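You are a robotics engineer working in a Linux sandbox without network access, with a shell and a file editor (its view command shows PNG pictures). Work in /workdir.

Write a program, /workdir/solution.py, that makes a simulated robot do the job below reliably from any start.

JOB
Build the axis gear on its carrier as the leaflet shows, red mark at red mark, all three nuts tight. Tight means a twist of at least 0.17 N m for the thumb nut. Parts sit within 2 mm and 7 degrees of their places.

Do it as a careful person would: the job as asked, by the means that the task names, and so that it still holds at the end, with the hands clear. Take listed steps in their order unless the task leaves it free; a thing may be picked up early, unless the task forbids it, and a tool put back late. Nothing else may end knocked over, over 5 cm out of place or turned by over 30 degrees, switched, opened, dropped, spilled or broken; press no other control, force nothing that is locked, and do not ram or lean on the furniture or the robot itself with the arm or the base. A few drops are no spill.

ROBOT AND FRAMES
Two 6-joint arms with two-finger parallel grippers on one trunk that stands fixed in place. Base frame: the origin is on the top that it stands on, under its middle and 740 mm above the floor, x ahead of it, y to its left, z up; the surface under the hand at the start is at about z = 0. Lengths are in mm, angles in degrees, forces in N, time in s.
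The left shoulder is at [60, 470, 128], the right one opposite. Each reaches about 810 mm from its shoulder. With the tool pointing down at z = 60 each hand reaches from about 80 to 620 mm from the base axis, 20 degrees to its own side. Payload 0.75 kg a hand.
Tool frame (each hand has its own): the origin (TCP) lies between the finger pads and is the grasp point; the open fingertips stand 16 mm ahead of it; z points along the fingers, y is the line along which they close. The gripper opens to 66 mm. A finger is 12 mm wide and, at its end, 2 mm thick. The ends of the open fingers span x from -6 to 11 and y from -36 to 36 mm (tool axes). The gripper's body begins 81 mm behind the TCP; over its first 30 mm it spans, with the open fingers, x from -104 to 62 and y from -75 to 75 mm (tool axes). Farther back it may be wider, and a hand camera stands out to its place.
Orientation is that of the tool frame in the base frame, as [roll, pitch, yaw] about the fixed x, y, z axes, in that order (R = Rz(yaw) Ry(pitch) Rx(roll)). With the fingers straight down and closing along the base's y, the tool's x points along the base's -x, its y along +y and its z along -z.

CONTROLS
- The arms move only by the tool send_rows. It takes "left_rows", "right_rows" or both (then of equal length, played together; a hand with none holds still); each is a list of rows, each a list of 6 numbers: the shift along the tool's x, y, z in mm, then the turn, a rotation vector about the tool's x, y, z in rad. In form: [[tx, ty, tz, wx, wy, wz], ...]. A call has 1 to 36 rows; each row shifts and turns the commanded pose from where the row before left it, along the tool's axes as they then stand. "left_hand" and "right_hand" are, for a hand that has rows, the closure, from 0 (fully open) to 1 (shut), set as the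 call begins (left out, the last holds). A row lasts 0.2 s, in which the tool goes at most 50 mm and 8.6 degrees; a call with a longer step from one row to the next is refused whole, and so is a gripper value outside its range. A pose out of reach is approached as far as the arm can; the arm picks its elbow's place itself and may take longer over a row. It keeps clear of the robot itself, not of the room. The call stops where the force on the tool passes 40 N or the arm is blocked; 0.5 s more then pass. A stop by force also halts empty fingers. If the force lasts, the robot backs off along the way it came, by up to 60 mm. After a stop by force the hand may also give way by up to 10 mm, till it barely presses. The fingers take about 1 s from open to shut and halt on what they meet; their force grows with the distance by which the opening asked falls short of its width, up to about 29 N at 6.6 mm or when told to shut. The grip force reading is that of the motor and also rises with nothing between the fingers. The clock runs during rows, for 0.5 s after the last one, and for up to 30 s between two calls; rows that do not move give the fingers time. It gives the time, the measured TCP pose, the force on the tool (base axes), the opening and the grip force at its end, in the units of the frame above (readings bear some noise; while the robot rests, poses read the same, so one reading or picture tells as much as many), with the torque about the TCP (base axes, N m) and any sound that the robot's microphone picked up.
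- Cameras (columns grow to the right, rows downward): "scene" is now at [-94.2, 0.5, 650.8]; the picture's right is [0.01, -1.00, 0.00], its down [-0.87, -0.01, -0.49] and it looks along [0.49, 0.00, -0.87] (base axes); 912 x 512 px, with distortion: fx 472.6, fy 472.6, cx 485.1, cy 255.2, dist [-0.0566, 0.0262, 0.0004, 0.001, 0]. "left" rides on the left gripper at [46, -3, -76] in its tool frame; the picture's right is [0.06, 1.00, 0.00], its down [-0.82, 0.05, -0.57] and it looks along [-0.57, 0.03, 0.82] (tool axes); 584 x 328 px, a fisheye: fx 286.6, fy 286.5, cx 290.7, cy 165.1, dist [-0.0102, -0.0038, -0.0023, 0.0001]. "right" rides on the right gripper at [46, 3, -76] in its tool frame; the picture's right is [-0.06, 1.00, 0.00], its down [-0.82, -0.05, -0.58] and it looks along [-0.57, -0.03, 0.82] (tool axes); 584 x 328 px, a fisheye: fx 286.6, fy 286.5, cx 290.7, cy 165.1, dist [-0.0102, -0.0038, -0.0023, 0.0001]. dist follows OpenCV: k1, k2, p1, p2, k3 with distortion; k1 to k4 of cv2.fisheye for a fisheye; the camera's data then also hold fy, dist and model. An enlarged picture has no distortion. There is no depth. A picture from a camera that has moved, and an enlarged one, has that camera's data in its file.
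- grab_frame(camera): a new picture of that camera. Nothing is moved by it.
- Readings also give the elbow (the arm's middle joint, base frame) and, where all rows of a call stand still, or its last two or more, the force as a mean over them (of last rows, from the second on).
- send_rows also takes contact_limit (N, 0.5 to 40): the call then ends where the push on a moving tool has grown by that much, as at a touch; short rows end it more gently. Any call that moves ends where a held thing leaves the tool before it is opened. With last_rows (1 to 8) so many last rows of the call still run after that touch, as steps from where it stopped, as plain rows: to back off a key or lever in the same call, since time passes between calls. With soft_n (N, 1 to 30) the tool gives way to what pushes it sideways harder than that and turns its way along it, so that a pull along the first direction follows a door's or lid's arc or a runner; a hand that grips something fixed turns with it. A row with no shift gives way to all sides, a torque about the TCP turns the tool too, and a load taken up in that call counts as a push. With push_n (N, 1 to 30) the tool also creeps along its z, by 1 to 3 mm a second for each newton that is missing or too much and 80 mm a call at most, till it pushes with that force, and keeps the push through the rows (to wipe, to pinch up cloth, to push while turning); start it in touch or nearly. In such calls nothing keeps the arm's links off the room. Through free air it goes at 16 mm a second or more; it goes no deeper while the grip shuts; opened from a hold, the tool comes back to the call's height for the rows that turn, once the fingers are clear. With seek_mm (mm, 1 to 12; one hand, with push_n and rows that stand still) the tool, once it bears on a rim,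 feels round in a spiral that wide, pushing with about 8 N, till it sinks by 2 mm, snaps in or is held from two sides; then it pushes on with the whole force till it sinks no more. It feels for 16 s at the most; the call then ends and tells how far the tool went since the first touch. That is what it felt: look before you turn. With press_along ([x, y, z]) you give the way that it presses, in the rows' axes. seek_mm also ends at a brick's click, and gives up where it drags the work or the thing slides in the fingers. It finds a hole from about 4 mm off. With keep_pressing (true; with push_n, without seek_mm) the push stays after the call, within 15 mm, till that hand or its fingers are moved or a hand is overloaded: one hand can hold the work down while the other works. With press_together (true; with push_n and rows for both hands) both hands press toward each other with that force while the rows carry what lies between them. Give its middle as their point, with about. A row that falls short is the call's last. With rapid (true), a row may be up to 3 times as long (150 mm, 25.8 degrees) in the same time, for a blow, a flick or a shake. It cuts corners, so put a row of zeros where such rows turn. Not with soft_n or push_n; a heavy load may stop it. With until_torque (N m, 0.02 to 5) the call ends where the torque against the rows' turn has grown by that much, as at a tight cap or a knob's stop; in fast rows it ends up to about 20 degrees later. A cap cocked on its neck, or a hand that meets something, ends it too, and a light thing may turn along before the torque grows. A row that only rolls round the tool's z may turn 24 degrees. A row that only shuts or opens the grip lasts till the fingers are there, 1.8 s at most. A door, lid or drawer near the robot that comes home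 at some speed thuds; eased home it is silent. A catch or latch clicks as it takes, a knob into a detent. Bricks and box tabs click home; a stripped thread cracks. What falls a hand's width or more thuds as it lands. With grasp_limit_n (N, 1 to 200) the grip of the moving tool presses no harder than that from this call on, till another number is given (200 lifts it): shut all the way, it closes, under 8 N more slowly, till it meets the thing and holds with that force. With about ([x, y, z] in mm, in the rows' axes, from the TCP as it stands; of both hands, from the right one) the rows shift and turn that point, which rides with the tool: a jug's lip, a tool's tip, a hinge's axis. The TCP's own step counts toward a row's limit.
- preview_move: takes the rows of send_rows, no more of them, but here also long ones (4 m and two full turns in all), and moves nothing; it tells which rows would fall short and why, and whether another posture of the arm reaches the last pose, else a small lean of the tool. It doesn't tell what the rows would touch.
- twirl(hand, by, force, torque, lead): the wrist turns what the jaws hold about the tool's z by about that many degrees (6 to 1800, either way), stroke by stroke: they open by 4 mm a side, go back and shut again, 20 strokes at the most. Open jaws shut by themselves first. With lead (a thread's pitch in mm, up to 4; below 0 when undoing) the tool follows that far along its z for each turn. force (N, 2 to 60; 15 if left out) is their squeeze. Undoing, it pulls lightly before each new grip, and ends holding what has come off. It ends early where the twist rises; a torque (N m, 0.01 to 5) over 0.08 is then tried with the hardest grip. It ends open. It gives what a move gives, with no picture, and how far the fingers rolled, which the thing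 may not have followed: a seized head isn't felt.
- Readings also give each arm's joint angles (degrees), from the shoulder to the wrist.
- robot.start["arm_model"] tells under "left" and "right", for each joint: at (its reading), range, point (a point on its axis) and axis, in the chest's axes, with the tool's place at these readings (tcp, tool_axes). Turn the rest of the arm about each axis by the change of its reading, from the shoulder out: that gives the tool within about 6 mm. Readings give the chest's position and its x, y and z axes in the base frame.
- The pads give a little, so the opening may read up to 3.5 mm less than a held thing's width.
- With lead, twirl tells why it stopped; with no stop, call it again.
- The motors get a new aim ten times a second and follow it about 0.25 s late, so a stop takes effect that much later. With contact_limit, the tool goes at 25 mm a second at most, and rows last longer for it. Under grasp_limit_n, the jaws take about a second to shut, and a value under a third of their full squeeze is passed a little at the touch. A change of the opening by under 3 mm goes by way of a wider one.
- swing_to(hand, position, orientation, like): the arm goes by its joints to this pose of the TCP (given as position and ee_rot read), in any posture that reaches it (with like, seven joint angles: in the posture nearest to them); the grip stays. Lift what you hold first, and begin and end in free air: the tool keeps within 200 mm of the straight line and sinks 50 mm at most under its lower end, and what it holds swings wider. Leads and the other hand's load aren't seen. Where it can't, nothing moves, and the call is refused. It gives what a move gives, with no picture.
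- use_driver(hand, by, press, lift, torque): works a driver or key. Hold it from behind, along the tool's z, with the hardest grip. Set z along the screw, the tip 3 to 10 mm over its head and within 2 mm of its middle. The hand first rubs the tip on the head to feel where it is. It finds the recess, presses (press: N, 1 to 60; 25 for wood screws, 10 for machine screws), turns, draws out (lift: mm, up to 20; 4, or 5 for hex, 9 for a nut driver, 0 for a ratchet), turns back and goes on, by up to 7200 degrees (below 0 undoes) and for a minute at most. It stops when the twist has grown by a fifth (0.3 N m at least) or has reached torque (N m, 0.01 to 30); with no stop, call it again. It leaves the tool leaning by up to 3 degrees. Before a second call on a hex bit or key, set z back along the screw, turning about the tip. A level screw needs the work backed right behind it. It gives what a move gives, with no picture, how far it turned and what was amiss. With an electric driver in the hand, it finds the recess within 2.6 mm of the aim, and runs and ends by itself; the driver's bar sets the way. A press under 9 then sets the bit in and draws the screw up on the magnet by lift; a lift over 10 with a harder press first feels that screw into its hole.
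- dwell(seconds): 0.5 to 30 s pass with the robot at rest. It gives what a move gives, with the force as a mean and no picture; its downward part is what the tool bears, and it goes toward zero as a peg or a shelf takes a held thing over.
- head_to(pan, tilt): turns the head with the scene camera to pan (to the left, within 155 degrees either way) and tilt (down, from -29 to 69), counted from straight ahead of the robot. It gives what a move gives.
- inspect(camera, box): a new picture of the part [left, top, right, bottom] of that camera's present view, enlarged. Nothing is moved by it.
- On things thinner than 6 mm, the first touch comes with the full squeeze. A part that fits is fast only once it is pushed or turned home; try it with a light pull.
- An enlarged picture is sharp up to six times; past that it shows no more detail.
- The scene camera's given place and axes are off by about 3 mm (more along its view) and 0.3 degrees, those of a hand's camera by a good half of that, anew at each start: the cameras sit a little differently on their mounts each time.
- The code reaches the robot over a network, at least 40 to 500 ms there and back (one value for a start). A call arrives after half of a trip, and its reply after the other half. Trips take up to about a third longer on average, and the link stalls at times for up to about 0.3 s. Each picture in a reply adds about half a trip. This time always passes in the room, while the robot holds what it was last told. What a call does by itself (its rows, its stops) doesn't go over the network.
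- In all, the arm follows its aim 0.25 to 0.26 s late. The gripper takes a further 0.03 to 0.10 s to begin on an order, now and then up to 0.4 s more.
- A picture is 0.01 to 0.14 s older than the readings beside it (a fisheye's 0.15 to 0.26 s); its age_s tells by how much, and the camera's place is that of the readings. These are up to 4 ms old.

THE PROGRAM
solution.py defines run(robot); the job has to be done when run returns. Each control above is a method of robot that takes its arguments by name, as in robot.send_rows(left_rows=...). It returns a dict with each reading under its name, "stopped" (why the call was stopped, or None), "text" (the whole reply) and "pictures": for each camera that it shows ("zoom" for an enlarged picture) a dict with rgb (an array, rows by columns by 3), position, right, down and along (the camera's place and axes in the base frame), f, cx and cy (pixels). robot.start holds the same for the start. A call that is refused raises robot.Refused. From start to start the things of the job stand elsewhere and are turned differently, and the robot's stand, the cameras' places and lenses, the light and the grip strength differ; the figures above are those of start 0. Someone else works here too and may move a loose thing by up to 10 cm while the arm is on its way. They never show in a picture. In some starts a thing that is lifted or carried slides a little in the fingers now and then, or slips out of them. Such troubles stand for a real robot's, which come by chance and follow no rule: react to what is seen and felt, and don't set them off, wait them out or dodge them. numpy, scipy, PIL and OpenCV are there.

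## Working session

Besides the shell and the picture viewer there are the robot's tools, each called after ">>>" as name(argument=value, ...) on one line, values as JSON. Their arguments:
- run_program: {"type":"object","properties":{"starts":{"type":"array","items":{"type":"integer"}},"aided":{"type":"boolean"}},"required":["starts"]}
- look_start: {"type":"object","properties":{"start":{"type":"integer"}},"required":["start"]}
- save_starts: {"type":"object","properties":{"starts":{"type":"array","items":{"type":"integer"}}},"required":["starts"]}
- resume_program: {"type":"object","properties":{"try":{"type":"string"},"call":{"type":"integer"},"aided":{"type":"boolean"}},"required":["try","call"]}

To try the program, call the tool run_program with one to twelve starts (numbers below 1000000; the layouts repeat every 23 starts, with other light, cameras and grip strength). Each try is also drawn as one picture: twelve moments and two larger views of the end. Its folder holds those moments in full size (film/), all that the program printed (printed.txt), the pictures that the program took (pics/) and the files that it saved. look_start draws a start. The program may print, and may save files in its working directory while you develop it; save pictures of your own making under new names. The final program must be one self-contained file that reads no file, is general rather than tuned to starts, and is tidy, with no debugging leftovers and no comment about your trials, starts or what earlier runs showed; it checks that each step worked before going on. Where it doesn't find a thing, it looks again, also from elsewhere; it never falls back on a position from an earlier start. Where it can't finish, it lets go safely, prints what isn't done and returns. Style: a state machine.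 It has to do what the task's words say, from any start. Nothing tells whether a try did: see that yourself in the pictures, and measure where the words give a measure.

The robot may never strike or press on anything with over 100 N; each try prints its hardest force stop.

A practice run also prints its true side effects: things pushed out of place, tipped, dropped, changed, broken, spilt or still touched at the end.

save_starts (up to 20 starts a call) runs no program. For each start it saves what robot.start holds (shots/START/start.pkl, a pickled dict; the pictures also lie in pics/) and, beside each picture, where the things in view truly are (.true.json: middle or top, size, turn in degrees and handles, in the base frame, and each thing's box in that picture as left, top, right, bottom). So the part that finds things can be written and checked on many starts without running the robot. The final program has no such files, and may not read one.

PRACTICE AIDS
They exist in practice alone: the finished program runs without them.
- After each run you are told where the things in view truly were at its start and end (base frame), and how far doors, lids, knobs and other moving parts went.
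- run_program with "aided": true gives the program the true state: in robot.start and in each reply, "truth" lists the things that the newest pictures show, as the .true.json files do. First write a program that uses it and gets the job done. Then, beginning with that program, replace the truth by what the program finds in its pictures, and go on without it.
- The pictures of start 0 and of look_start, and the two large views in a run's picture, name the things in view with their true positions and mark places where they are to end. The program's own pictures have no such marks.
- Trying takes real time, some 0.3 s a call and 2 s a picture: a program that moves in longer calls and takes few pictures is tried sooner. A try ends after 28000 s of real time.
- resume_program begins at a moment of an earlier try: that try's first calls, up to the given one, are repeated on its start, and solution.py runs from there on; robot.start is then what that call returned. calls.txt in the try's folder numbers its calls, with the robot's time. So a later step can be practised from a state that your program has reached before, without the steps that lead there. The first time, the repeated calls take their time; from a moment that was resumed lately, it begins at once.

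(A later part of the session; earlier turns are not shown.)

```bash
cd /workdir; ls; ls src dev; wc -l src/*
```

```text
dev
pics
runs
shots
solution.py
src
start0
dev:
__pycache__
build.py
bundle.py
ckl.py
core.py
dbg.py
kin.py
lib.py
m0.py
mk.py
probe.py
room0.pkl
room1.pkl
room10.pkl
room11.pkl
room2.pkl
room3.pkl
room4.pkl
room5.pkl
room6.pkl
room7.pkl
room8.pkl
room9.pkl
sm.py
src_017
src_019
t1.py
t10.py
t11.py
t12.py
t13.py
t14.py
t15.py
t16.py
t17.py
t18.py
t19.py
t2.py
t20.py
t21.py
t22.py
t23.py
t3.py
t30.py
t31.py
t32.py
t33.py
t34.py
t35.py
t36.py
t4.py
t5.py
t6.py
t7.py
t8.py
t9.py
tmp.py
view.py
x_dev.py
x_exp1.py
x_exp2.py
x_exp3.py
x_exp4.py
x_exp5.py
x_fr.py
x_log.py
x_parts.py
x_survey.py

src:
a_geometry.py
b_shapes.py
c_parts.py
d_pictures.py
e_room.py
f_arm.py
g_plan.py
h_job.py
   79 src/a_geometry.py
  115 src/b_shapes.py
  184 src/c_parts.py
  193 src/d_pictures.py
  296 src/e_room.py
  279 src/f_arm.py
  226 src/g_plan.py
  478 src/h_job.py
 1850 total
```

```bash
cd /workdir; cat src/h_job.py
```

```text
# ---------------------------------------------------------------- the job

PATIENCE = 10

# How far from its seat a part may be measured: aside, in height and in turn.
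PLAY = {RING: (2, 3, 1.3), GOLD_CAM: (2, 3, 20), BLACK_CAM: (2, 3, 20), BLUE_DISC: (2, 2.5, 3), RED_DISC: (2, 2.5, 3),
        SLEEVE: (2, 3, 180), PIN: (3, 5, 180), COVER: (2, 2.5, 6.5), NUT: (2, 1.5, 180)}
LEAD, STROKE = 1.25, 155.0
SNUG, TIGHT = 0.12, 0.17
NUT_GRIP_Z = NUT_Z + NUT.height - 8 + TIP
LOOKOUTS = level(grid(210, 490, 145) + [310, 0])


def viewpoint(place, distance, yaw, lean):
    """A tool pose from which the hand camera looks at the place."""
    return nudge(tool_pose(place, yaw, lean), [0.5 * distance, 0, -0.866 * distance, 0, 0, 0])


def parking(arm):
    return tool_pose(arm.shoulder + heading(5 * arm.sign) * 300 + UP * 85, 5 * arm.sign)


class Job:
    """The state machine. Each state is a method that returns the next one.

    While a part is in the hand, held is its pose in the tool frame. Seen is the base's pose as the arm at work sees it.
    """

    def __init__(self, robot):
        self.robot, self.room = robot, Room()
        self.arms = [Arm(robot, side) for side in SHOULDERS]
        self.steps = list(STEPS)
        self.plan = self.held = self.seen = None
        self.at_seat, self.troubles, self.rise = False, 0, 0.0
        self.strokes, self.thread, self.twists, self.idle_twists = 0, 0.0, [], [0.09]

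    def run(self, state):
        while state:
            try:
                state = state()
            except (Trouble, self.robot.Refused) as trouble:
                print('trouble:', trouble)
                self.troubles += 1
                state = self.recover if self.troubles < PATIENCE + 4 else self.let_go if state != self.let_go else None

    @property
    def arm(self):
        return self.plan.arm

    @property
    def kind(self):
        return self.plan.part.kind

    # moving

    def outside(self, arm):
        """Points on the hand and on what it holds."""
        points = hand_points(round(max(arm.width, JAW * (1 - arm.closure)) + 2))
        if self.held is None or arm is not self.arm:
            return points
        part = self.kind.shape.points
        return np.vstack([points, carry(self.held, part[::len(part) // 150 + 1])])

    def travel(self, arm, goal):
        """Takes the hand up, across and down to the goal. A part is eased off its place first."""
        loaded = self.held is not None and arm is self.arm
        start = arm.pose_at(arm.aim)
        ease = (45 if norm(start[:2, 3] - self.room.base.place[:2]) < 90 else 12) * loaded + 20 * (not arm.on_track)
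        start = reachable_height(arm, start, start[2, 3] + ease)
        poses = route(arm, start, goal, self.outside(arm), self.room.posts(self.plan.part if loaded else None))
        first = arm.path([start], 8.0) if ease else []
        if not arm.on_track:
            arm.go(first or [arm.aim])
            arm.regain_track()
            first = []
        heavy = loaded and self.kind is RING
        arm.forget(20.0 if heavy else DOUBT)
        arm.go(first + arm.path(poses, 35.0 if heavy else 50.0 if loaded else 70.0, *first[-1:]))

    def park(self, but=None):
        for arm in self.arms:
            if arm is not but and not arm.parked:
                self.travel(arm, parking(arm))
                arm.parked = True

    def settle(self, goal, rise, point, tolerance):
        """Comes down on the goal, and again till the tool's point stops within the tolerance of it or meets something."""
        arm = self.arm
        for _ in range(3):
            arm.go(arm.swoop(goal, rise, max(8.0, rise / 5)))
            shift = arm.miss(point)
            if shift[2] > 2 and arm.push > 12:
                break
            arm.mend()
            if norm(shift) < tolerance:
                break

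    def wind(self, roll, stride, **limit):
        """Turns the nut up to that roll of the wrist, following the thread. Gives the twist beyond the wrist's friction."""
        arm = self.arm
        sink = LEAD * (roll - arm.roll) / 360
        path = [arm.aim] * 3 * (arm.closure < 1) + arm.stroke(roll, sink, stride)
        arm.open_to(0)
        self.thread = max(0.0, self.thread - sink)
        if not arm.follow(path, dragging=False, **limit):
            return SNUG
        if arm.width < self.plan.grip.width / 2:
            raise Trouble('the thumb nut is not between the fingers')
        return arm.twist - np.median(self.idle_twists)

    def take_new_grip(self):
        """Opens the hand and rolls it back, hopping over the cover's hub."""
        arm, pivot = self.arm, carry(self.seen, np.r_[self.steps[0][1][:2], NUT_GRIP_Z + self.thread])
        self.strokes += 1
        if self.strokes > 16:
            raise Trouble('the thumb nut does not come tight')
        arm.open_to(32)
        if not arm.on_track:
            arm.go([arm.aim] + arm.path([raised(arm.pose_at(arm.aim), 16)], 8.0))
            arm.regain_track()
        for _ in range(4):
            arm.go([arm.aim] + arm.hop(pivot, -STROKE), dragging=False)
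            miss = arm.miss(PIVOT)
            if miss[2] < 6:
                arm.mend()
            if norm(miss[:2]) < 2.8 and -4 < miss[2] < 3:
                break

    # measuring

    def seat(self):
        """The pose of the present step's seat; the pins' seats go with the ring."""
        kind, place = self.steps[0]
        if kind is PIN:
            return self.room.built[0].T @ frame(place - UP * SEAT_Z)
        return self.room.base.T @ frame(place)

    def on_its_stud(self, part):
        return part.kind is NUT and norm(part.place[:2] - self.seat()[:2, 3]) < 3

    def grasp_pose(self):
        return self.plan.part.T @ self.plan.taking @ self.plan.grip.T

    def assembly_bodies(self):
        return [(shape, self.seen @ pose) for shape, pose in self.room.assembly()]

    def measure_assembly(self, view, T):
        """Finds the assembly in a view that also shows the part at T."""
        fit = Fit([view], self.room.assembly(), self.seen, [2, 2, 1.5, 0.4, 0.4, 1], [(self.kind.shape, T)], (2, 1, 0.5, 0.25))
        self.seen = fit.T

    def find(self):
        """Measures the loose part with the hand camera. Tells whether it is there."""
        part, kind = self.plan.part, self.kind
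        view = self.arm.look(part.middle, max(kind.radius, kind.height / 2) + 14)
        if kind in SHINY_RODS:
            view.colours = close_colours(view)
            T = streak(view, kind, part.T)
            if T is not None:
                part.T = T
                return True
        shifts = np.vstack([spots(10, 0.8) + UP * z for z in (-3, 0, 3, 7, 10)[:3 + 2 * (part.place[2] > 2)]])
        poses = spun(part.T, (0, -4, 4, -8, 8) if kind.period else [0])
        fit = best_fit(view, kind, poses, shifts, [3, 3, 2, 0.2, 0.2, 6], self.room.screens(part.place, 60, part))
        if fit.share > 0.3:
            part.T = upright(fit.T)
        if self.on_its_stud(part):
            self.measure_assembly(view, part.T)
            self.thread = (inv(self.seen) @ part.T)[2, 3] - NUT_Z
        return fit.share > 0.3

    def study(self, others):
        """Measures the held part, which may have slid between the pads. Gives the view if the part is seen."""
        arm, kind = self.arm, self.kind
        T = arm.pose @ self.held
        view = arm.look(carry(T, UP * kind.height / 4), max(kind.radius + 12, 52))
        pivot, T = arm.pose @ frame(PAD), arm.pose @ self.held
        poses = [nudge(pivot, [0, 0, 0, roll, pitch, 0]) @ inv(pivot) @ T for pitch in sorted(range(-15, 16, 3), key=abs)
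                 for roll in ((0, -2, 2, -4, 4) if kind is RING else [0])]
        fit = best_fit(view, kind, poses, spots(12, 1)[:, :2] @ arm.pose[:3, [0, 2]].T, [2, 2, 2, 3, 3, 4], others)
        if fit.share > 0.3:
            self.held = inv(arm.pose) @ fit.T
            return view
        return None

    def take_aim(self):
        """Measures the held part and the assembly in one picture."""
        view = self.study(self.assembly_bodies())
        if view is None:
            raise Trouble(f'the {self.kind.name} is not seen in the hand')
        self.measure_assembly(view, self.arm.pose @ self.held)

    def over_the_stud(self):
        """Whether the held nut has come down on its stud. If so, thread is how far it has yet to go."""
        self.take_aim()
        off = (inv(self.seen) @ self.arm.pose @ self.held)[:3, 3] - self.steps[0][1]
        self.thread = off[2]
        return norm(off[:2]) < 1.3 and off[2] < STUD_Z - NUT_Z + 0.5

    def tool_for(self, height, aside=MIDDLE):
        """The tool's pose that holds the part over its seat, with its underside at that height."""
        goal = inv(self.room.base.T) @ self.plan.goal
        goal[2, 3] = height
        T = frame(aside) @ self.seen @ goal
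        if not self.kind.period:
            T = T @ frame(yaw=yaw_of(self.plan.grip.T @ self.held))
        return T @ inv(self.held)

    def find_at_seat(self):
        """A list with the pose of the part that was let go on or over its seat; empty if it is not seen there."""
        kind, base = self.kind, self.room.base.T
        view = self.arm.look(carry(self.plan.goal, UP * kind.height), max(kind.radius + 12, 52))
        seat = inv(base) @ self.plan.goal
        self.measure_assembly(view, self.seen @ seat)
        shifts = np.vstack([spots(3, 1) + UP * z for z in range(int(ENTRY[kind] - seat[2, 3]) + 3)])
        poses = spun(self.seen @ seat, (0, -3, 3, -6, 6, -10, 10) if kind.period else [0])
        fit = best_fit(view, kind, poses, shifts, [1, 1, 2, 1, 1, 4], self.assembly_bodies())
        T = fit.T
        if kind is RING:
            marked, plainness = turned_to_mark([view], T)
            T = marked if plainness > 0.3 else T
        return [base @ inv(self.seen) @ T] if fit.share > 0.42 else []

    def sits_well(self, T):
        off = np.abs(step_between(self.plan.goal, T))
        return (np.array([norm(off[:2]), off[2], off[5]]) < PLAY[self.kind]).all()

    # states

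    def begin(self):
        for arm in self.arms[::-1]:
            arm.regain_track()
            arm.go(arm.path([parking(arm)], 70.0))
            arm.parked = True
        self.robot.head_to(pan=0, tilt=62)
        return self.survey

    def survey(self):
        """Finds the things on the table with the scene camera."""
        self.park()
        self.robot.dwell(seconds=0.5)
        whole = View(self.robot.grab_frame(camera='scene')['pictures']['scene'])
        boxes = [whole.box(place, 0.17 * norm(place - whole.T[:3, 3]), 1.78) for place in Survey.TILES]
        tiles = [View(self.robot.inspect(camera='scene', box=box)['pictures']['zoom']) for box in boxes]
        survey = Survey(self.room, whole, tiles)
        survey.find_parts([kind for kind, _ in self.steps])
        survey.find_strangers()
        for arm in self.arms:
            arm.wall = self.room.sides[arm.side]
        return self.calibrate

    def calibrate(self):
        """Shows the base to each hand camera from several sides, to learn where the hand truly is."""
        base = self.room.base
        for arm in [arm for arm in self.arms[::-1] if len(arm.sightings) < 2]:
            self.park(but=arm)
            out = bearing(base.place - arm.shoulder)
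            for swing, lean in ((-65, 20), (-5, 5), (10, 28), (40, 10), (80, 25)):
                T = viewpoint(base.place + UP * 30, 135, out + swing * arm.sign, lean)
                if awkwardness(arm, T, JAW, self.room.posts(), 0, 30) < 12:
                    self.travel(arm, T)
                    view = arm.look(base.place + UP * 30, 125)
                    reach = 8 if arm.sightings else 36
                    for _, start in sweep(view, BASE.body, spun(base.T, range(-6, 7, 3)), spots(reach, 2.5), 2.5):
                        fit = Fit([view], BASE.body, start, [9, 9, 9, 5, 5, 5], widths=(4, 3, 2, 1, 0.5, 0.25))
                        if fit.share > 0.4:
                            arm.calibrate(view, fit.T, base.T)
        return self.search

    def search(self):
        """If the next part is not yet found, looks for it with the hand cameras, first near where a part was last seen."""
        room, kind = self.room, self.steps[0][0]
        last = (self.plan.part if self.plan else room.base).place * [1, 1, 0]
        for place in [last, *sorted(LOOKOUTS, key=lambda place: norm(place - last))]:
            if any(part.kind.part is kind and not any(map(part.matches, room.mirages)) for part in room.loose):
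                break
            arm = min(self.arms, key=lambda arm: norm(place - arm.shoulder))
            out = bearing(place - arm.shoulder)
            poses = [viewpoint(place, 150, out + swing, lean) for lean in (0, 20, -20) for swing in (0, 60, -60)]
            T = next((T for T in poses if awkwardness(arm, T, JAW, room.posts(), 0, 30) < 8), None)
            if T is not None:
                self.park(but=arm)
                arm.open_to(JAW)
                self.travel(arm, T)
                Glance(room, arm.look(place, 115)).find_part(kind)
        return self.choose

    def choose(self):
        """Plans the next carry. A part that sits badly on the base comes first."""
        if not self.steps or self.troubles >= PATIENCE:
            return self.finish
        room, kind, seat = self.room, self.steps[0][0], self.seat()
        parts = [thing for thing in room.loose if thing.kind.part is kind]
        parts = [thing for thing in parts if room.on_base(thing)] or parts
        for part in sorted(parts, key=lambda thing: (thing.kind in FALLEN, norm(thing.place - seat[:3, 3]))):
            plan = plan_carry(room, self.arms, part, seat, detour=not self.on_its_stud(part))
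            if plan:
                self.plan = plan
                return self.approach
        raise Trouble(f'no {kind.name} can be taken')

    def approach(self):
        arm, part, grip, room = self.arm, self.plan.part, self.plan.grip, self.room
        self.park(but=arm)
        self.seen, self.strokes, self.twists = room.base.T, 0, []
        arm.open_to(grip.opening)
        rise = free_rise(self.grasp_pose(), hand_points(grip.opening), room.posts(), grip.depth + 16)
        self.travel(arm, raised(self.grasp_pose(), rise))
        if not self.find():
            room.mirages.append(part)
            room.loose.remove(part)
            raise Trouble(f'the {part.kind.name} is not where it was')
        return self.grasp

    def grasp(self):
        arm, plan = self.arm, self.plan
        grip, part = plan.grip, plan.part
        rise = free_rise(self.grasp_pose(), hand_points(grip.opening), self.room.posts(), grip.depth + 10)
        self.settle(self.grasp_pose(), rise, PAD, 2.0)
        held = inv(arm.pose) @ part.T @ plan.taking
        held[1, 3] = inv(grip.T)[1, 3]
        arm.grip(0)
        if not -4.5 < arm.width - grip.width < 2:
            raise Trouble(f'the grip missed the {part.kind.name}')
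        self.held = held
        return self.set_down if plan.rest else self.screw if self.on_its_stud(part) else self.bring

    def bring(self):
        goal = self.tool_for(ENTRY[self.kind])
        self.rise = free_rise(goal, self.outside(self.arm), self.room.posts(self.plan.part), 20)
        self.travel(self.arm, raised(goal, self.rise))
        self.at_seat = True
        self.take_aim()
        return self.insert

    def insert(self):
        """Lowers the part into its seat. Where it meets a rim, it is lifted and tried again a little aside."""
        arm, kind = self.arm, self.kind
        aside, aimed = MIDDLE, 0
        for attempt in range(10):
            if not aimed:
                self.settle(self.tool_for(ENTRY[kind] + 4), self.rise - 4, self.held[:3, 3], 1.5)
                self.take_aim()
                aside, aimed = MIDDLE, 3
            search = heading(137 * attempt) * 0.15 * attempt * (attempt > 1)
            arm.go(arm.swoop(self.tool_for(ENTRY[kind], aside + search), self.rise, 7.0, beyond=5))
            shift = arm.miss(self.held[:3, 3])
            if kind is NUT and self.over_the_stud():
                return self.screw
            if kind is NUT or shift[2] > 2.5:
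                aside, aimed = aside - 0.5 * (aside + shift) * [1, 1, 0], aimed - 1
                continue
            arm.go(arm.path([self.tool_for(LET_GO[kind] - 1, aside)], 6.0))
            if arm.miss(self.held[:3, 3])[2] < 4:
                return self.release
            aimed = 0
        raise Trouble(f'the {kind.name} does not go in')

    def screw(self):
        """Runs the nut down by strokes of the wrist, the last ones in steps, till the twist rises."""
        arm = self.arm
        self.held, self.at_seat, arm.doubt = None, True, 8.0
        while True:
            if self.thread > 2:
                twist = self.wind(STROKE, 23.0, until_torque=SNUG)
            else:
                twist = self.wind(min(STROKE, arm.roll + 45), 23.0)
            if twist >= SNUG or norm(arm.miss(PIVOT)[:2]) > 7:
                return self.tighten
            self.idle_twists.append(arm.twist)
            if arm.roll > STROKE - 10:
                self.take_new_grip()

    def tighten(self):
        """With a new grip, turns on in short steps till the twist rises, and by one step more, in which the pads slip."""
        self.take_new_grip()
        twists = []
        for roll in np.arange(20, 150, 20) - STROKE:
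            twists.append(self.wind(roll, 7.0))
            if max(twists[:-1], default=0) > SNUG or not self.arm.on_track:
                break
        if max(twists) < SNUG:
            return self.screw
        self.twists.append(max(twists))
        return self.release if max(twists) > TIGHT + 0.02 or len(self.twists) > 2 else self.tighten

    def release(self):
        arm = self.arm
        arm.grip(self.plan.grip.width + 7)
        self.held = None
        here = arm.pose_at(arm.aim)
        arm.forget()
        arm.go(arm.path([reachable_height(arm, here, max(125, here[2, 3] + 25))], 22.0))
        return self.check

    def check(self):
        """Measures the part on its seat, from other sides too if need be. One that sits badly is taken again."""
        arm, room, part, goal = self.arm, self.room, self.plan.part, self.plan.goal
        self.at_seat = False
        top, out = carry(goal, UP * self.kind.height), bearing(goal[:3, 3] - arm.shoulder)
        sides = [viewpoint(top, 125, out + swing, 15) for swing in (0, 60, -60)]
        sights = self.find_at_seat()
        for side in sorted(sides, key=lambda T: T[:3, 0] @ arm.pose[:3, 0]):
            if len(sights) < 2 and not any(map(self.sits_well, sights)) and awkwardness(arm, side, JAW, room.posts(), 0, 30) < 20:
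                self.travel(arm, side)
                sights += self.find_at_seat()
        if not sights:
            room.loose.remove(part)
            raise Trouble(f'the {part.kind.name} is not on its seat')
        T = sights[-1]
        if not self.sits_well(T) or (part.kind is NUT and max(self.twists, default=0) < TIGHT):
            print(f'trouble: the {part.kind.name} sits badly')
            part.T = upright(T)
            self.troubles += 1
            return self.choose
        part.T = upright(T, goal[2, 3])
        room.loose.remove(part)
        room.built.append(part)
        self.steps.pop(0)
        self.troubles, room.mishaps = 0, []
        return self.choose

    def set_down(self):
        """Stands the part on the table, for the other hand or for a better grip."""
        arm, plan, room = self.arm, self.plan, self.room
        goal = plan.goal @ plan.grip.T
        rise = free_rise(goal, self.outside(arm), room.posts(plan.part), 22)
        self.travel(arm, raised(goal, rise))
        self.study([])
        if awkwardness(arm, plan.goal @ inv(self.held), plan.grip.opening, room.posts(plan.part), 0, 8) < BRUSHING:
            goal = plan.goal @ inv(self.held)
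        arm.go(arm.swoop(goal, rise, 7.0, beyond=1.5))
        self.held = None
        arm.grip(plan.grip.opening)
        room.loose = [plan.rest if thing is plan.part else thing for thing in room.loose]
        arm.go(arm.path([raised(goal, rise + 6)], 12.0))
        return self.choose

    def recover(self):
        """Gets the hand empty and clear, and finds out how things stand."""
        plan, room = self.plan, self.room
        if room.base is None:
            return self.begin
        if plan is None:
            return self.survey
        room.mishaps.append((plan.arm, plan.grip))
        if self.held is not None and plan.arm.width > plan.grip.width / 2:
            self.at_seat = False
            home = Plan(plan.arm, plan.part, plan.grip, plan.taking, plan.part.T @ plan.taking, 0, plan.part)
            way = (0, plan.arm, plan.grip, plan.taking)
            self.plan = plan_relay(room, self.arms, plan.part, self.seat(), [way], plan.part.kind) or home
            return self.set_down
        if self.at_seat:
            return self.release
        self.held = None
        plan.arm.grip(plan.grip.opening)
        return self.survey

    def let_go(self):
        """The last resort: sets down what is held right where the hand is, and rises."""
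        if self.plan:
            arm = self.arm
            if self.held is not None:
                arm.play([[*(arm.read[2, :3] * -5), 0, 0, 0]] * 36, contact_limit=8)
            arm.grip(self.plan.grip.opening)
            arm.play([[*(arm.read[2, :3] * 10), 0, 0, 0]] * 6)

    def finish(self):
        self.park()


def run(robot):
    job = Job(robot)
    job.run(job.begin)
    if job.steps:
        print('not done:', ', '.join(kind.name for kind, _ in job.steps))
    else:
        print('done: all parts are seated and the nuts are tight')
```

```bash
cd /workdir; cat src/a_geometry.py src/b_shapes.py src/c_parts.py
```

```text
import contextlib
import functools

import numpy as np
import cv2
from scipy.optimize import least_squares
from scipy.spatial.transform import Rotation

UP = np.array([0.0, 0.0, 1.0])


# ---------------------------------------------------------------- geometry

def turn(vector):
    """Rotation matrix of a rotation vector given in degrees."""
    return cv2.Rodrigues(np.radians(np.asarray(vector, float)))[0]


def turn_of(matrix):
    """Rotation vector, in degrees, of a rotation matrix."""
    return np.degrees(Rotation.from_matrix(matrix[:3, :3]).as_rotvec())


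def frame(place=(0, 0, 0), axes=None, yaw=0.0):
    T = np.eye(4)
    T[:3, :3] = turn([0, 0, yaw]) if axes is None else axes
    T[:3, 3] = place
    return T


def inv(T):
    return frame(-T[:3, :3].T @ T[:3, 3], T[:3, :3].T)


def carry(T, points):
    return np.asarray(points, float) @ T[:3, :3].T + T[:3, 3]


def nudge(T, step):
    """T shifted (mm) and turned (degrees) in its own axes."""
    return T @ frame(step[:3], turn(step[3:]))


def step_between(A, B):
    D = inv(A) @ B
    return np.r_[D[:3, 3], turn_of(D)]


def norm(v):
    return np.linalg.norm(v, axis=-1)


def unit(v):
    v = np.asarray(v, float)
    return v / np.maximum(norm(v), 1e-12)[..., None]


def wrap(angle, period=360.0):
    return (angle + period / 2) % period - period / 2


def heading(angle):
    return np.array([np.cos(np.radians(angle)), np.sin(np.radians(angle)), 0.0])


def bearing(v):
    return float(np.degrees(np.arctan2(v[1], v[0])))


def yaw_of(T):
    return bearing([T[0, 0] + T[1, 1], T[1, 0] - T[0, 1]])


def lean_of(T):
    return float(np.degrees(np.arccos(np.clip(T[2, 2], -1, 1))))


class Trouble(Exception):
    """A step did not go as planned."""
# ---------------------------------------------------------------- shapes

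def circle(radius, centre=(0, 0), count=96):
    a = (np.arange(count) + 0.5) * 2 * np.pi / count
    return np.c_[np.cos(a), np.sin(a)] * radius + np.asarray(centre)[:2]


def rectangle(half_x, half_y):
    return np.array([[-1, -1], [1, -1], [1, 1], [-1, 1]], float) * [half_x, half_y]


def dee(radius, flat, centre=(0, 0)):
    outline = circle(radius)
    outline[:, 1] = np.maximum(outline[:, 1], -flat)
    return outline + centre


def resample(outline, spacing, least=16):
    """Evenly spaced points of a closed outline, with their tangents."""
    closed = np.vstack([outline, outline[:1]])
    s = np.r_[0, np.cumsum(norm(np.diff(closed, axis=0)))]
    count = max(least, int(s[-1] / spacing))
    at = (np.arange(count) + 0.5) * s[-1] / count

    def point(t):
        return np.c_[np.interp(t % s[-1], s, closed[:, 0]), np.interp(t % s[-1], s, closed[:, 1])]
    return point(at), unit(point(at + 0.4) - point(at - 0.4))


class Shape:
    """A body made of upright slabs, with the edges that a camera can see on it.

    Its posts (x, y, radius, top) are a coarse stand-in that the hand keeps clear of.
    """
    CELL = 0.25

    def __init__(self, spacing):
        self.spacing = spacing
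        self.points, self.tangents, self.posts = np.zeros((0, 3)), np.zeros((0, 3)), np.zeros((0, 4))
        self.walls, self.slabs = [], []

    def edge(self, outline, z):
        p, t = resample(outline, self.spacing)
        self.points = np.vstack([self.points, np.c_[p, np.full(len(p), z)]])
        self.tangents = np.vstack([self.tangents, np.c_[t, np.zeros(len(p))]])

    def slab(self, outline, z0, z1, holes=()):
        low, high = outline.min(0) - 1, outline.max(0) + 1
        mask = np.zeros(np.ceil((high - low) / self.CELL).astype(int)[::-1] + 1, np.uint8)
        for loop, value in [(outline, 1)] + [(hole, 0) for hole in holes]:
            cv2.fillPoly(mask, [np.round((loop - low) / self.CELL * 16).astype(np.int32)], value, shift=4)
        mask = cv2.erode(mask, cv2.getStructuringElement(cv2.MORPH_ELLIPSE, (5, 5)))
        self.slabs.append((np.r_[low, z0 + 0.3], np.r_[high, z1 - 0.3], mask.astype(bool)))

    def column(self, outline, z0, z1, holes=()):
        """A slab whose outline is seen against what lies behind it."""
        count = max(2, int((z1 - z0) / self.spacing))
        p, t = resample(outline, 0.5, 64)
        self.walls.append((p, np.c_[t[:, 1], -t[:, 0]], z0 + (np.arange(count) + 0.5) * (z1 - z0) / count))
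        self.slab(outline, z0, z1, holes)

    def block(self, outline, z0, z1, holes=()):
        """A column with sharp edges."""
        self.column(outline, z0, z1, holes)
        self.edge(outline, z0)
        for loop in [outline, *holes]:
            self.edge(loop, z1)

    def post(self, places, radius, top):
        for place in np.atleast_2d(places):
            self.posts = np.vstack([self.posts, [place[0], place[1], radius, top]])

    def edges(self, eye):
        """Points and directions of the edges and of the outline as seen from eye."""
        points, tangents = [self.points], [self.tangents]
        for p, n, heights in self.walls:
            facing = ((eye[:2] - p) * n).sum(1) > 0
            for i in np.flatnonzero(facing != np.roll(facing, 1)):
                points.append(np.c_[np.tile((p[i] + p[i - 1]) / 2, (len(heights), 1)), heights])
                tangents.append(np.tile(UP, (len(heights), 1)))
        return np.vstack(points), np.vstack(tangents)

    def hides(self, points, eye):
        """Which of the points lie behind this body."""
        hidden = np.zeros(len(points), bool)
        ray = eye - points
        ray[np.abs(ray) < 1e-9] = 1e-9
        for low, high, mask in self.slabs:
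            a, b = (low - points) / ray, (high - points) / ray
            enter = np.maximum(np.minimum(a, b).max(1), 0)
            leave = np.minimum(np.maximum(a, b).min(1), 1)
            k = np.flatnonzero((enter < leave) & ~hidden)
            if len(k):
                t = enter[k, None] + (leave - enter)[k, None] * np.linspace(0, 1, 16)
                cell = np.round((points[k, None, :2] + t[..., None] * ray[k, None, :2] - low[:2]) / self.CELL).astype(int)
                hidden[k] = mask[cell[..., 1], cell[..., 0]].any(1)
        return hidden


class Tipped:
    """A round shape that is put in another pose."""

    def __init__(self, shape, pose):
        self.shape, self.pose, self.points = shape, pose, carry(pose, shape.points)
        radius, length = shape.posts[0, 2:]
        axis = carry(pose, np.outer(np.linspace(0.15, 0.85, 6), UP * length))
        self.posts = np.c_[axis[:, :2], np.tile([radius, self.points[:, 2].max()], (6, 1))]

    def edges(self, eye):
        points, tangents = self.shape.edges(carry(inv(self.pose), eye))
        return carry(self.pose, points), tangents @ self.pose[:3, :3].T

    def hides(self, points, eye):
        back = inv(self.pose)
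        return self.shape.hides(carry(back, points), carry(back, eye))
# ---------------------------------------------------------------- parts
# Each part's frame lies under its middle and has the base's axes when it is in place; the red marks are at -x.

MIDDLE = np.zeros(3)
STUDS = [heading(a) * 28 for a in (0, 120, 240)]
DISC_HOLES = [heading(a) * 28 for a in range(0, 360, 60)]
PIN_HOLES = [heading(k * 360 / 7 - 90) * 52 for k in range(7)]
THROW = 3.0
SEAT_Z, BOSS_Z, COVER_Z, NUT_Z, SHAFT_Z, STUD_Z = 17.0, 31.2, 65.7, 71.3, 77.0, 81.0


def grid(half_x, half_y, spacing):
    x, y = (np.linspace(-half, half, int(2 * half / spacing) + 2) for half in (half_x, half_y))
    return np.stack(np.meshgrid(x, y), -1).reshape(-1, 2)


def base_shape():
    s = Shape(3.0)
    s.block(rectangle(80, 80), 0, 6)
    s.edge(circle(68), SEAT_Z)
    s.slab(circle(68), 6, SEAT_Z)
    s.edge(circle(41), BOSS_Z - 1.5)
    s.edge(circle(39.5), BOSS_Z)
    s.slab(circle(41), SEAT_Z, BOSS_Z - 1.2)
    for corner in rectangle(68, 68):
        s.edge(circle(4.15, corner), 9.5)
    s.spacing = 1.5
    for stud in STUDS:
        s.edge(circle(3, stud), STUD_Z)
        s.column(circle(4, stud), BOSS_Z, STUD_Z - 1)
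    s.edge(dee(5.9, 4.0), SHAFT_Z)
    s.column(dee(6, 4.1), BOSS_Z, SHAFT_Z)
    s.post(grid(68, 68, 18), 14, 9.5)
    s.post(MIDDLE, 68, SEAT_Z)
    s.post(MIDDLE, 41, BOSS_Z)
    s.post(MIDDLE, 6, SHAFT_Z)
    s.post(STUDS, 4, STUD_Z)
    return s


def tray_shape():
    s = Shape(3.0)
    s.block(rectangle(65, 110), 0, 14.5)
    s.post(grid(54, 99, 16), 13, 14.5)
    return s


def leaflet_shape():
    s = Shape(6.0)
    s.edge(rectangle(148.5, 207.5) + [148.5, 0], 0)
    return s


def ring_shape():
    s = Shape(2.5)
    holes = [circle(6.35, place) for place in PIN_HOLES]
    s.block(circle(67.45), 0, 25, [circle(62.5)])
    s.edge(circle(41.3), 14)
    s.edge(circle(41.3), 0)
    s.slab(circle(64), 0, 14, [circle(41.3)] + holes)
    s.spacing = 1.5
    for hole in holes:
        s.edge(hole, 14)
    s.post(MIDDLE, 67.5, 14)
    s.post(circle(65, count=80), 2.8, 25)
    return s


def cam_shape(side):
    s = Shape(1.0)
    hole = dee(6.4, 4.35, (0, -side * THROW))
    s.block(circle(12.8), 0, 9.8, [hole])
    s.edge(hole, 0)
    s.post(MIDDLE, 12.8, 10)
    return s


def disc_shape(side):
    t = np.linspace(0, 2 * np.pi, 360, endpoint=False)
    track = 52.8 * np.exp(1j * t) - side * 2.9 * np.exp(7j * t)
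    normal = 52.8 * np.exp(1j * t) - 7 * side * 2.9 * np.exp(7j * t)
    outline = track - 7.45 * normal / np.abs(normal)
    s = Shape(2.0)
    s.block(np.c_[outline.real, outline.imag], 0, 10, [circle(13.35)] + [circle(10.4, place) for place in DISC_HOLES])
    s.post(MIDDLE, 43, 10)
    s.post([heading(a + 15 + 15 * side) * 30 for a in range(0, 360, 60)], 18.5, 10)
    return s


def rod_shape(radius, length, chamfer, bore=(), lying=False):
    s = Shape(0.8)
    end = [(radius, chamfer), (radius - chamfer, 0), *bore]
    for r, inward in end:
        s.edge(circle(r), length - inward)
    for r, inward in end if lying else end[:1]:
        s.edge(circle(r), inward + 0.1)
    s.column(circle(radius), chamfer, length - chamfer)
    s.post(MIDDLE, radius, length)
    return s


def sleeve_shape(lying=False):
    return rod_shape(6.94, 34, 1.0, [(4.95, 0), (4.28, 0.7)], lying)


def pin_shape(lying=False):
    return rod_shape(5.94, 48, 1.5, [], lying)


def cover_shape():
    s = Shape(1.5)
    outline = cv2.convexHull(np.vstack([circle(10.8, stud) for stud in STUDS]).astype(np.float32))[:, 0]
    s.block(outline.astype(float), 0.3, 5.4, [circle(5.0, stud) for stud in STUDS])
    s.edge(circle(10.4), 21)
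    s.edge(circle(7.3), 21)
    s.column(circle(11), 6, 20.3)
    s.post(MIDDLE, 25, 6)
    s.post(STUDS + [0.6 * stud for stud in STUDS], 12, 6)
    s.post(MIDDLE, 11, 21)
    return s


def nut_shape():
    s = Shape(1.0)
    s.block(circle(10.9), 16.4, 27.5)
    s.edge(circle(5.1), 28)
    s.edge(circle(6.95), 0.3)
    s.edge(circle(5.0), 0.3)
    s.column(circle(6.95), 0.3, 16.8)
    s.post(MIDDLE, 11, 28)
    return s


class Kind:
    """A sort of part. Its colour shows on the face (radius, height); it looks the same every period degrees."""

    def __init__(self, name, shape, colour, face, period=0.0):
        self.name, self.shape, self.colour, self.period = name, shape, colour, period
        self.face = np.c_[circle(face[0], count=12), np.full(12, face[1])]
        self.radius, self.height = norm(shape.points[:, :2]).max(), shape.points[:, 2].max()
        self.body = [(shape, np.eye(4))]
        self.part, self.righted, self.pose = self, self, np.eye(4)


class Fallen(Kind):
    """A part that lies on its side or stands on its head; one carry can bring it to the state righted."""

    def __init__(self, state, righted, shape, pose, face, period):
        part = righted.part
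        super().__init__(f'{state} {part.name}', Tipped(shape, pose), part.colour, face, period)
        self.part, self.righted, self.pose = part, righted, pose


def on_its_side(kind):
    return frame([-kind.height / 2, 0, kind.radius], turn([0, 90, 0]))


BASE = Kind('base', base_shape(), 'black', (55, SEAT_Z), 360)
TRAY = Kind('tray', tray_shape(), 'grey', (40, 14.5), 180)
LEAFLET = Kind('leaflet', leaflet_shape(), 'grey', (1, 0), 360)
RING = Kind('ring', ring_shape(), 'grey', (44, 14), 360 / 7)
GOLD_CAM = Kind('gold cam', cam_shape(-1), 'gold', (11.3, 9.8), 360)
BLACK_CAM = Kind('black cam', cam_shape(1), 'black', (11.3, 9.8), 360)
BLUE_DISC = Kind('blue disc', disc_shape(-1), 'blue', (15.5, 10), 60)
RED_DISC = Kind('red disc', disc_shape(1), 'red', (15.5, 10), 60)
SLEEVE = Kind('sleeve', sleeve_shape(), 'gold', (5.6, 34))
PIN = Kind('pin', pin_shape(), 'grey', (2.8, 48))
COVER = Kind('cover', cover_shape(), 'green', (9, 21), 120)
NUT = Kind('thumb nut', nut_shape(), 'black', (8, 28))
LYING_SLEEVE = Fallen('lying', SLEEVE, sleeve_shape(True), on_its_side(SLEEVE), (3, 13), 180)
LYING_PIN = Fallen('lying', PIN, pin_shape(True), on_its_side(PIN), (2, 11), 180)
LYING_NUT = Fallen('lying', NUT, NUT.shape, on_its_side(NUT), (3, 17), 360)
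INVERTED_NUT = Fallen('inverted', LYING_NUT, NUT.shape, frame(UP * NUT.height, turn([0, 180, 0])), (8, 12), 0)
SHINY_RODS = [LYING_SLEEVE, LYING_PIN]
FALLEN = SHINY_RODS + [LYING_NUT, INVERTED_NUT]

# The leaflet's steps: each part with its seat in the base's frame.
STEPS = ([(RING, UP * SEAT_Z),
          (GOLD_CAM, [0, -THROW, BOSS_Z]), (BLUE_DISC, [0, -THROW, BOSS_Z]),
          (BLACK_CAM, [0, THROW, BOSS_Z + 10]), (RED_DISC, [0, THROW, BOSS_Z + 10])]
         + [(SLEEVE, stud + UP * BOSS_Z) for stud in STUDS]
         + [(PIN, hole + UP * SEAT_Z) for hole in PIN_HOLES]
         + [(COVER, UP * COVER_Z)]
         + [(NUT, stud + UP * NUT_Z) for stud in STUDS])
```

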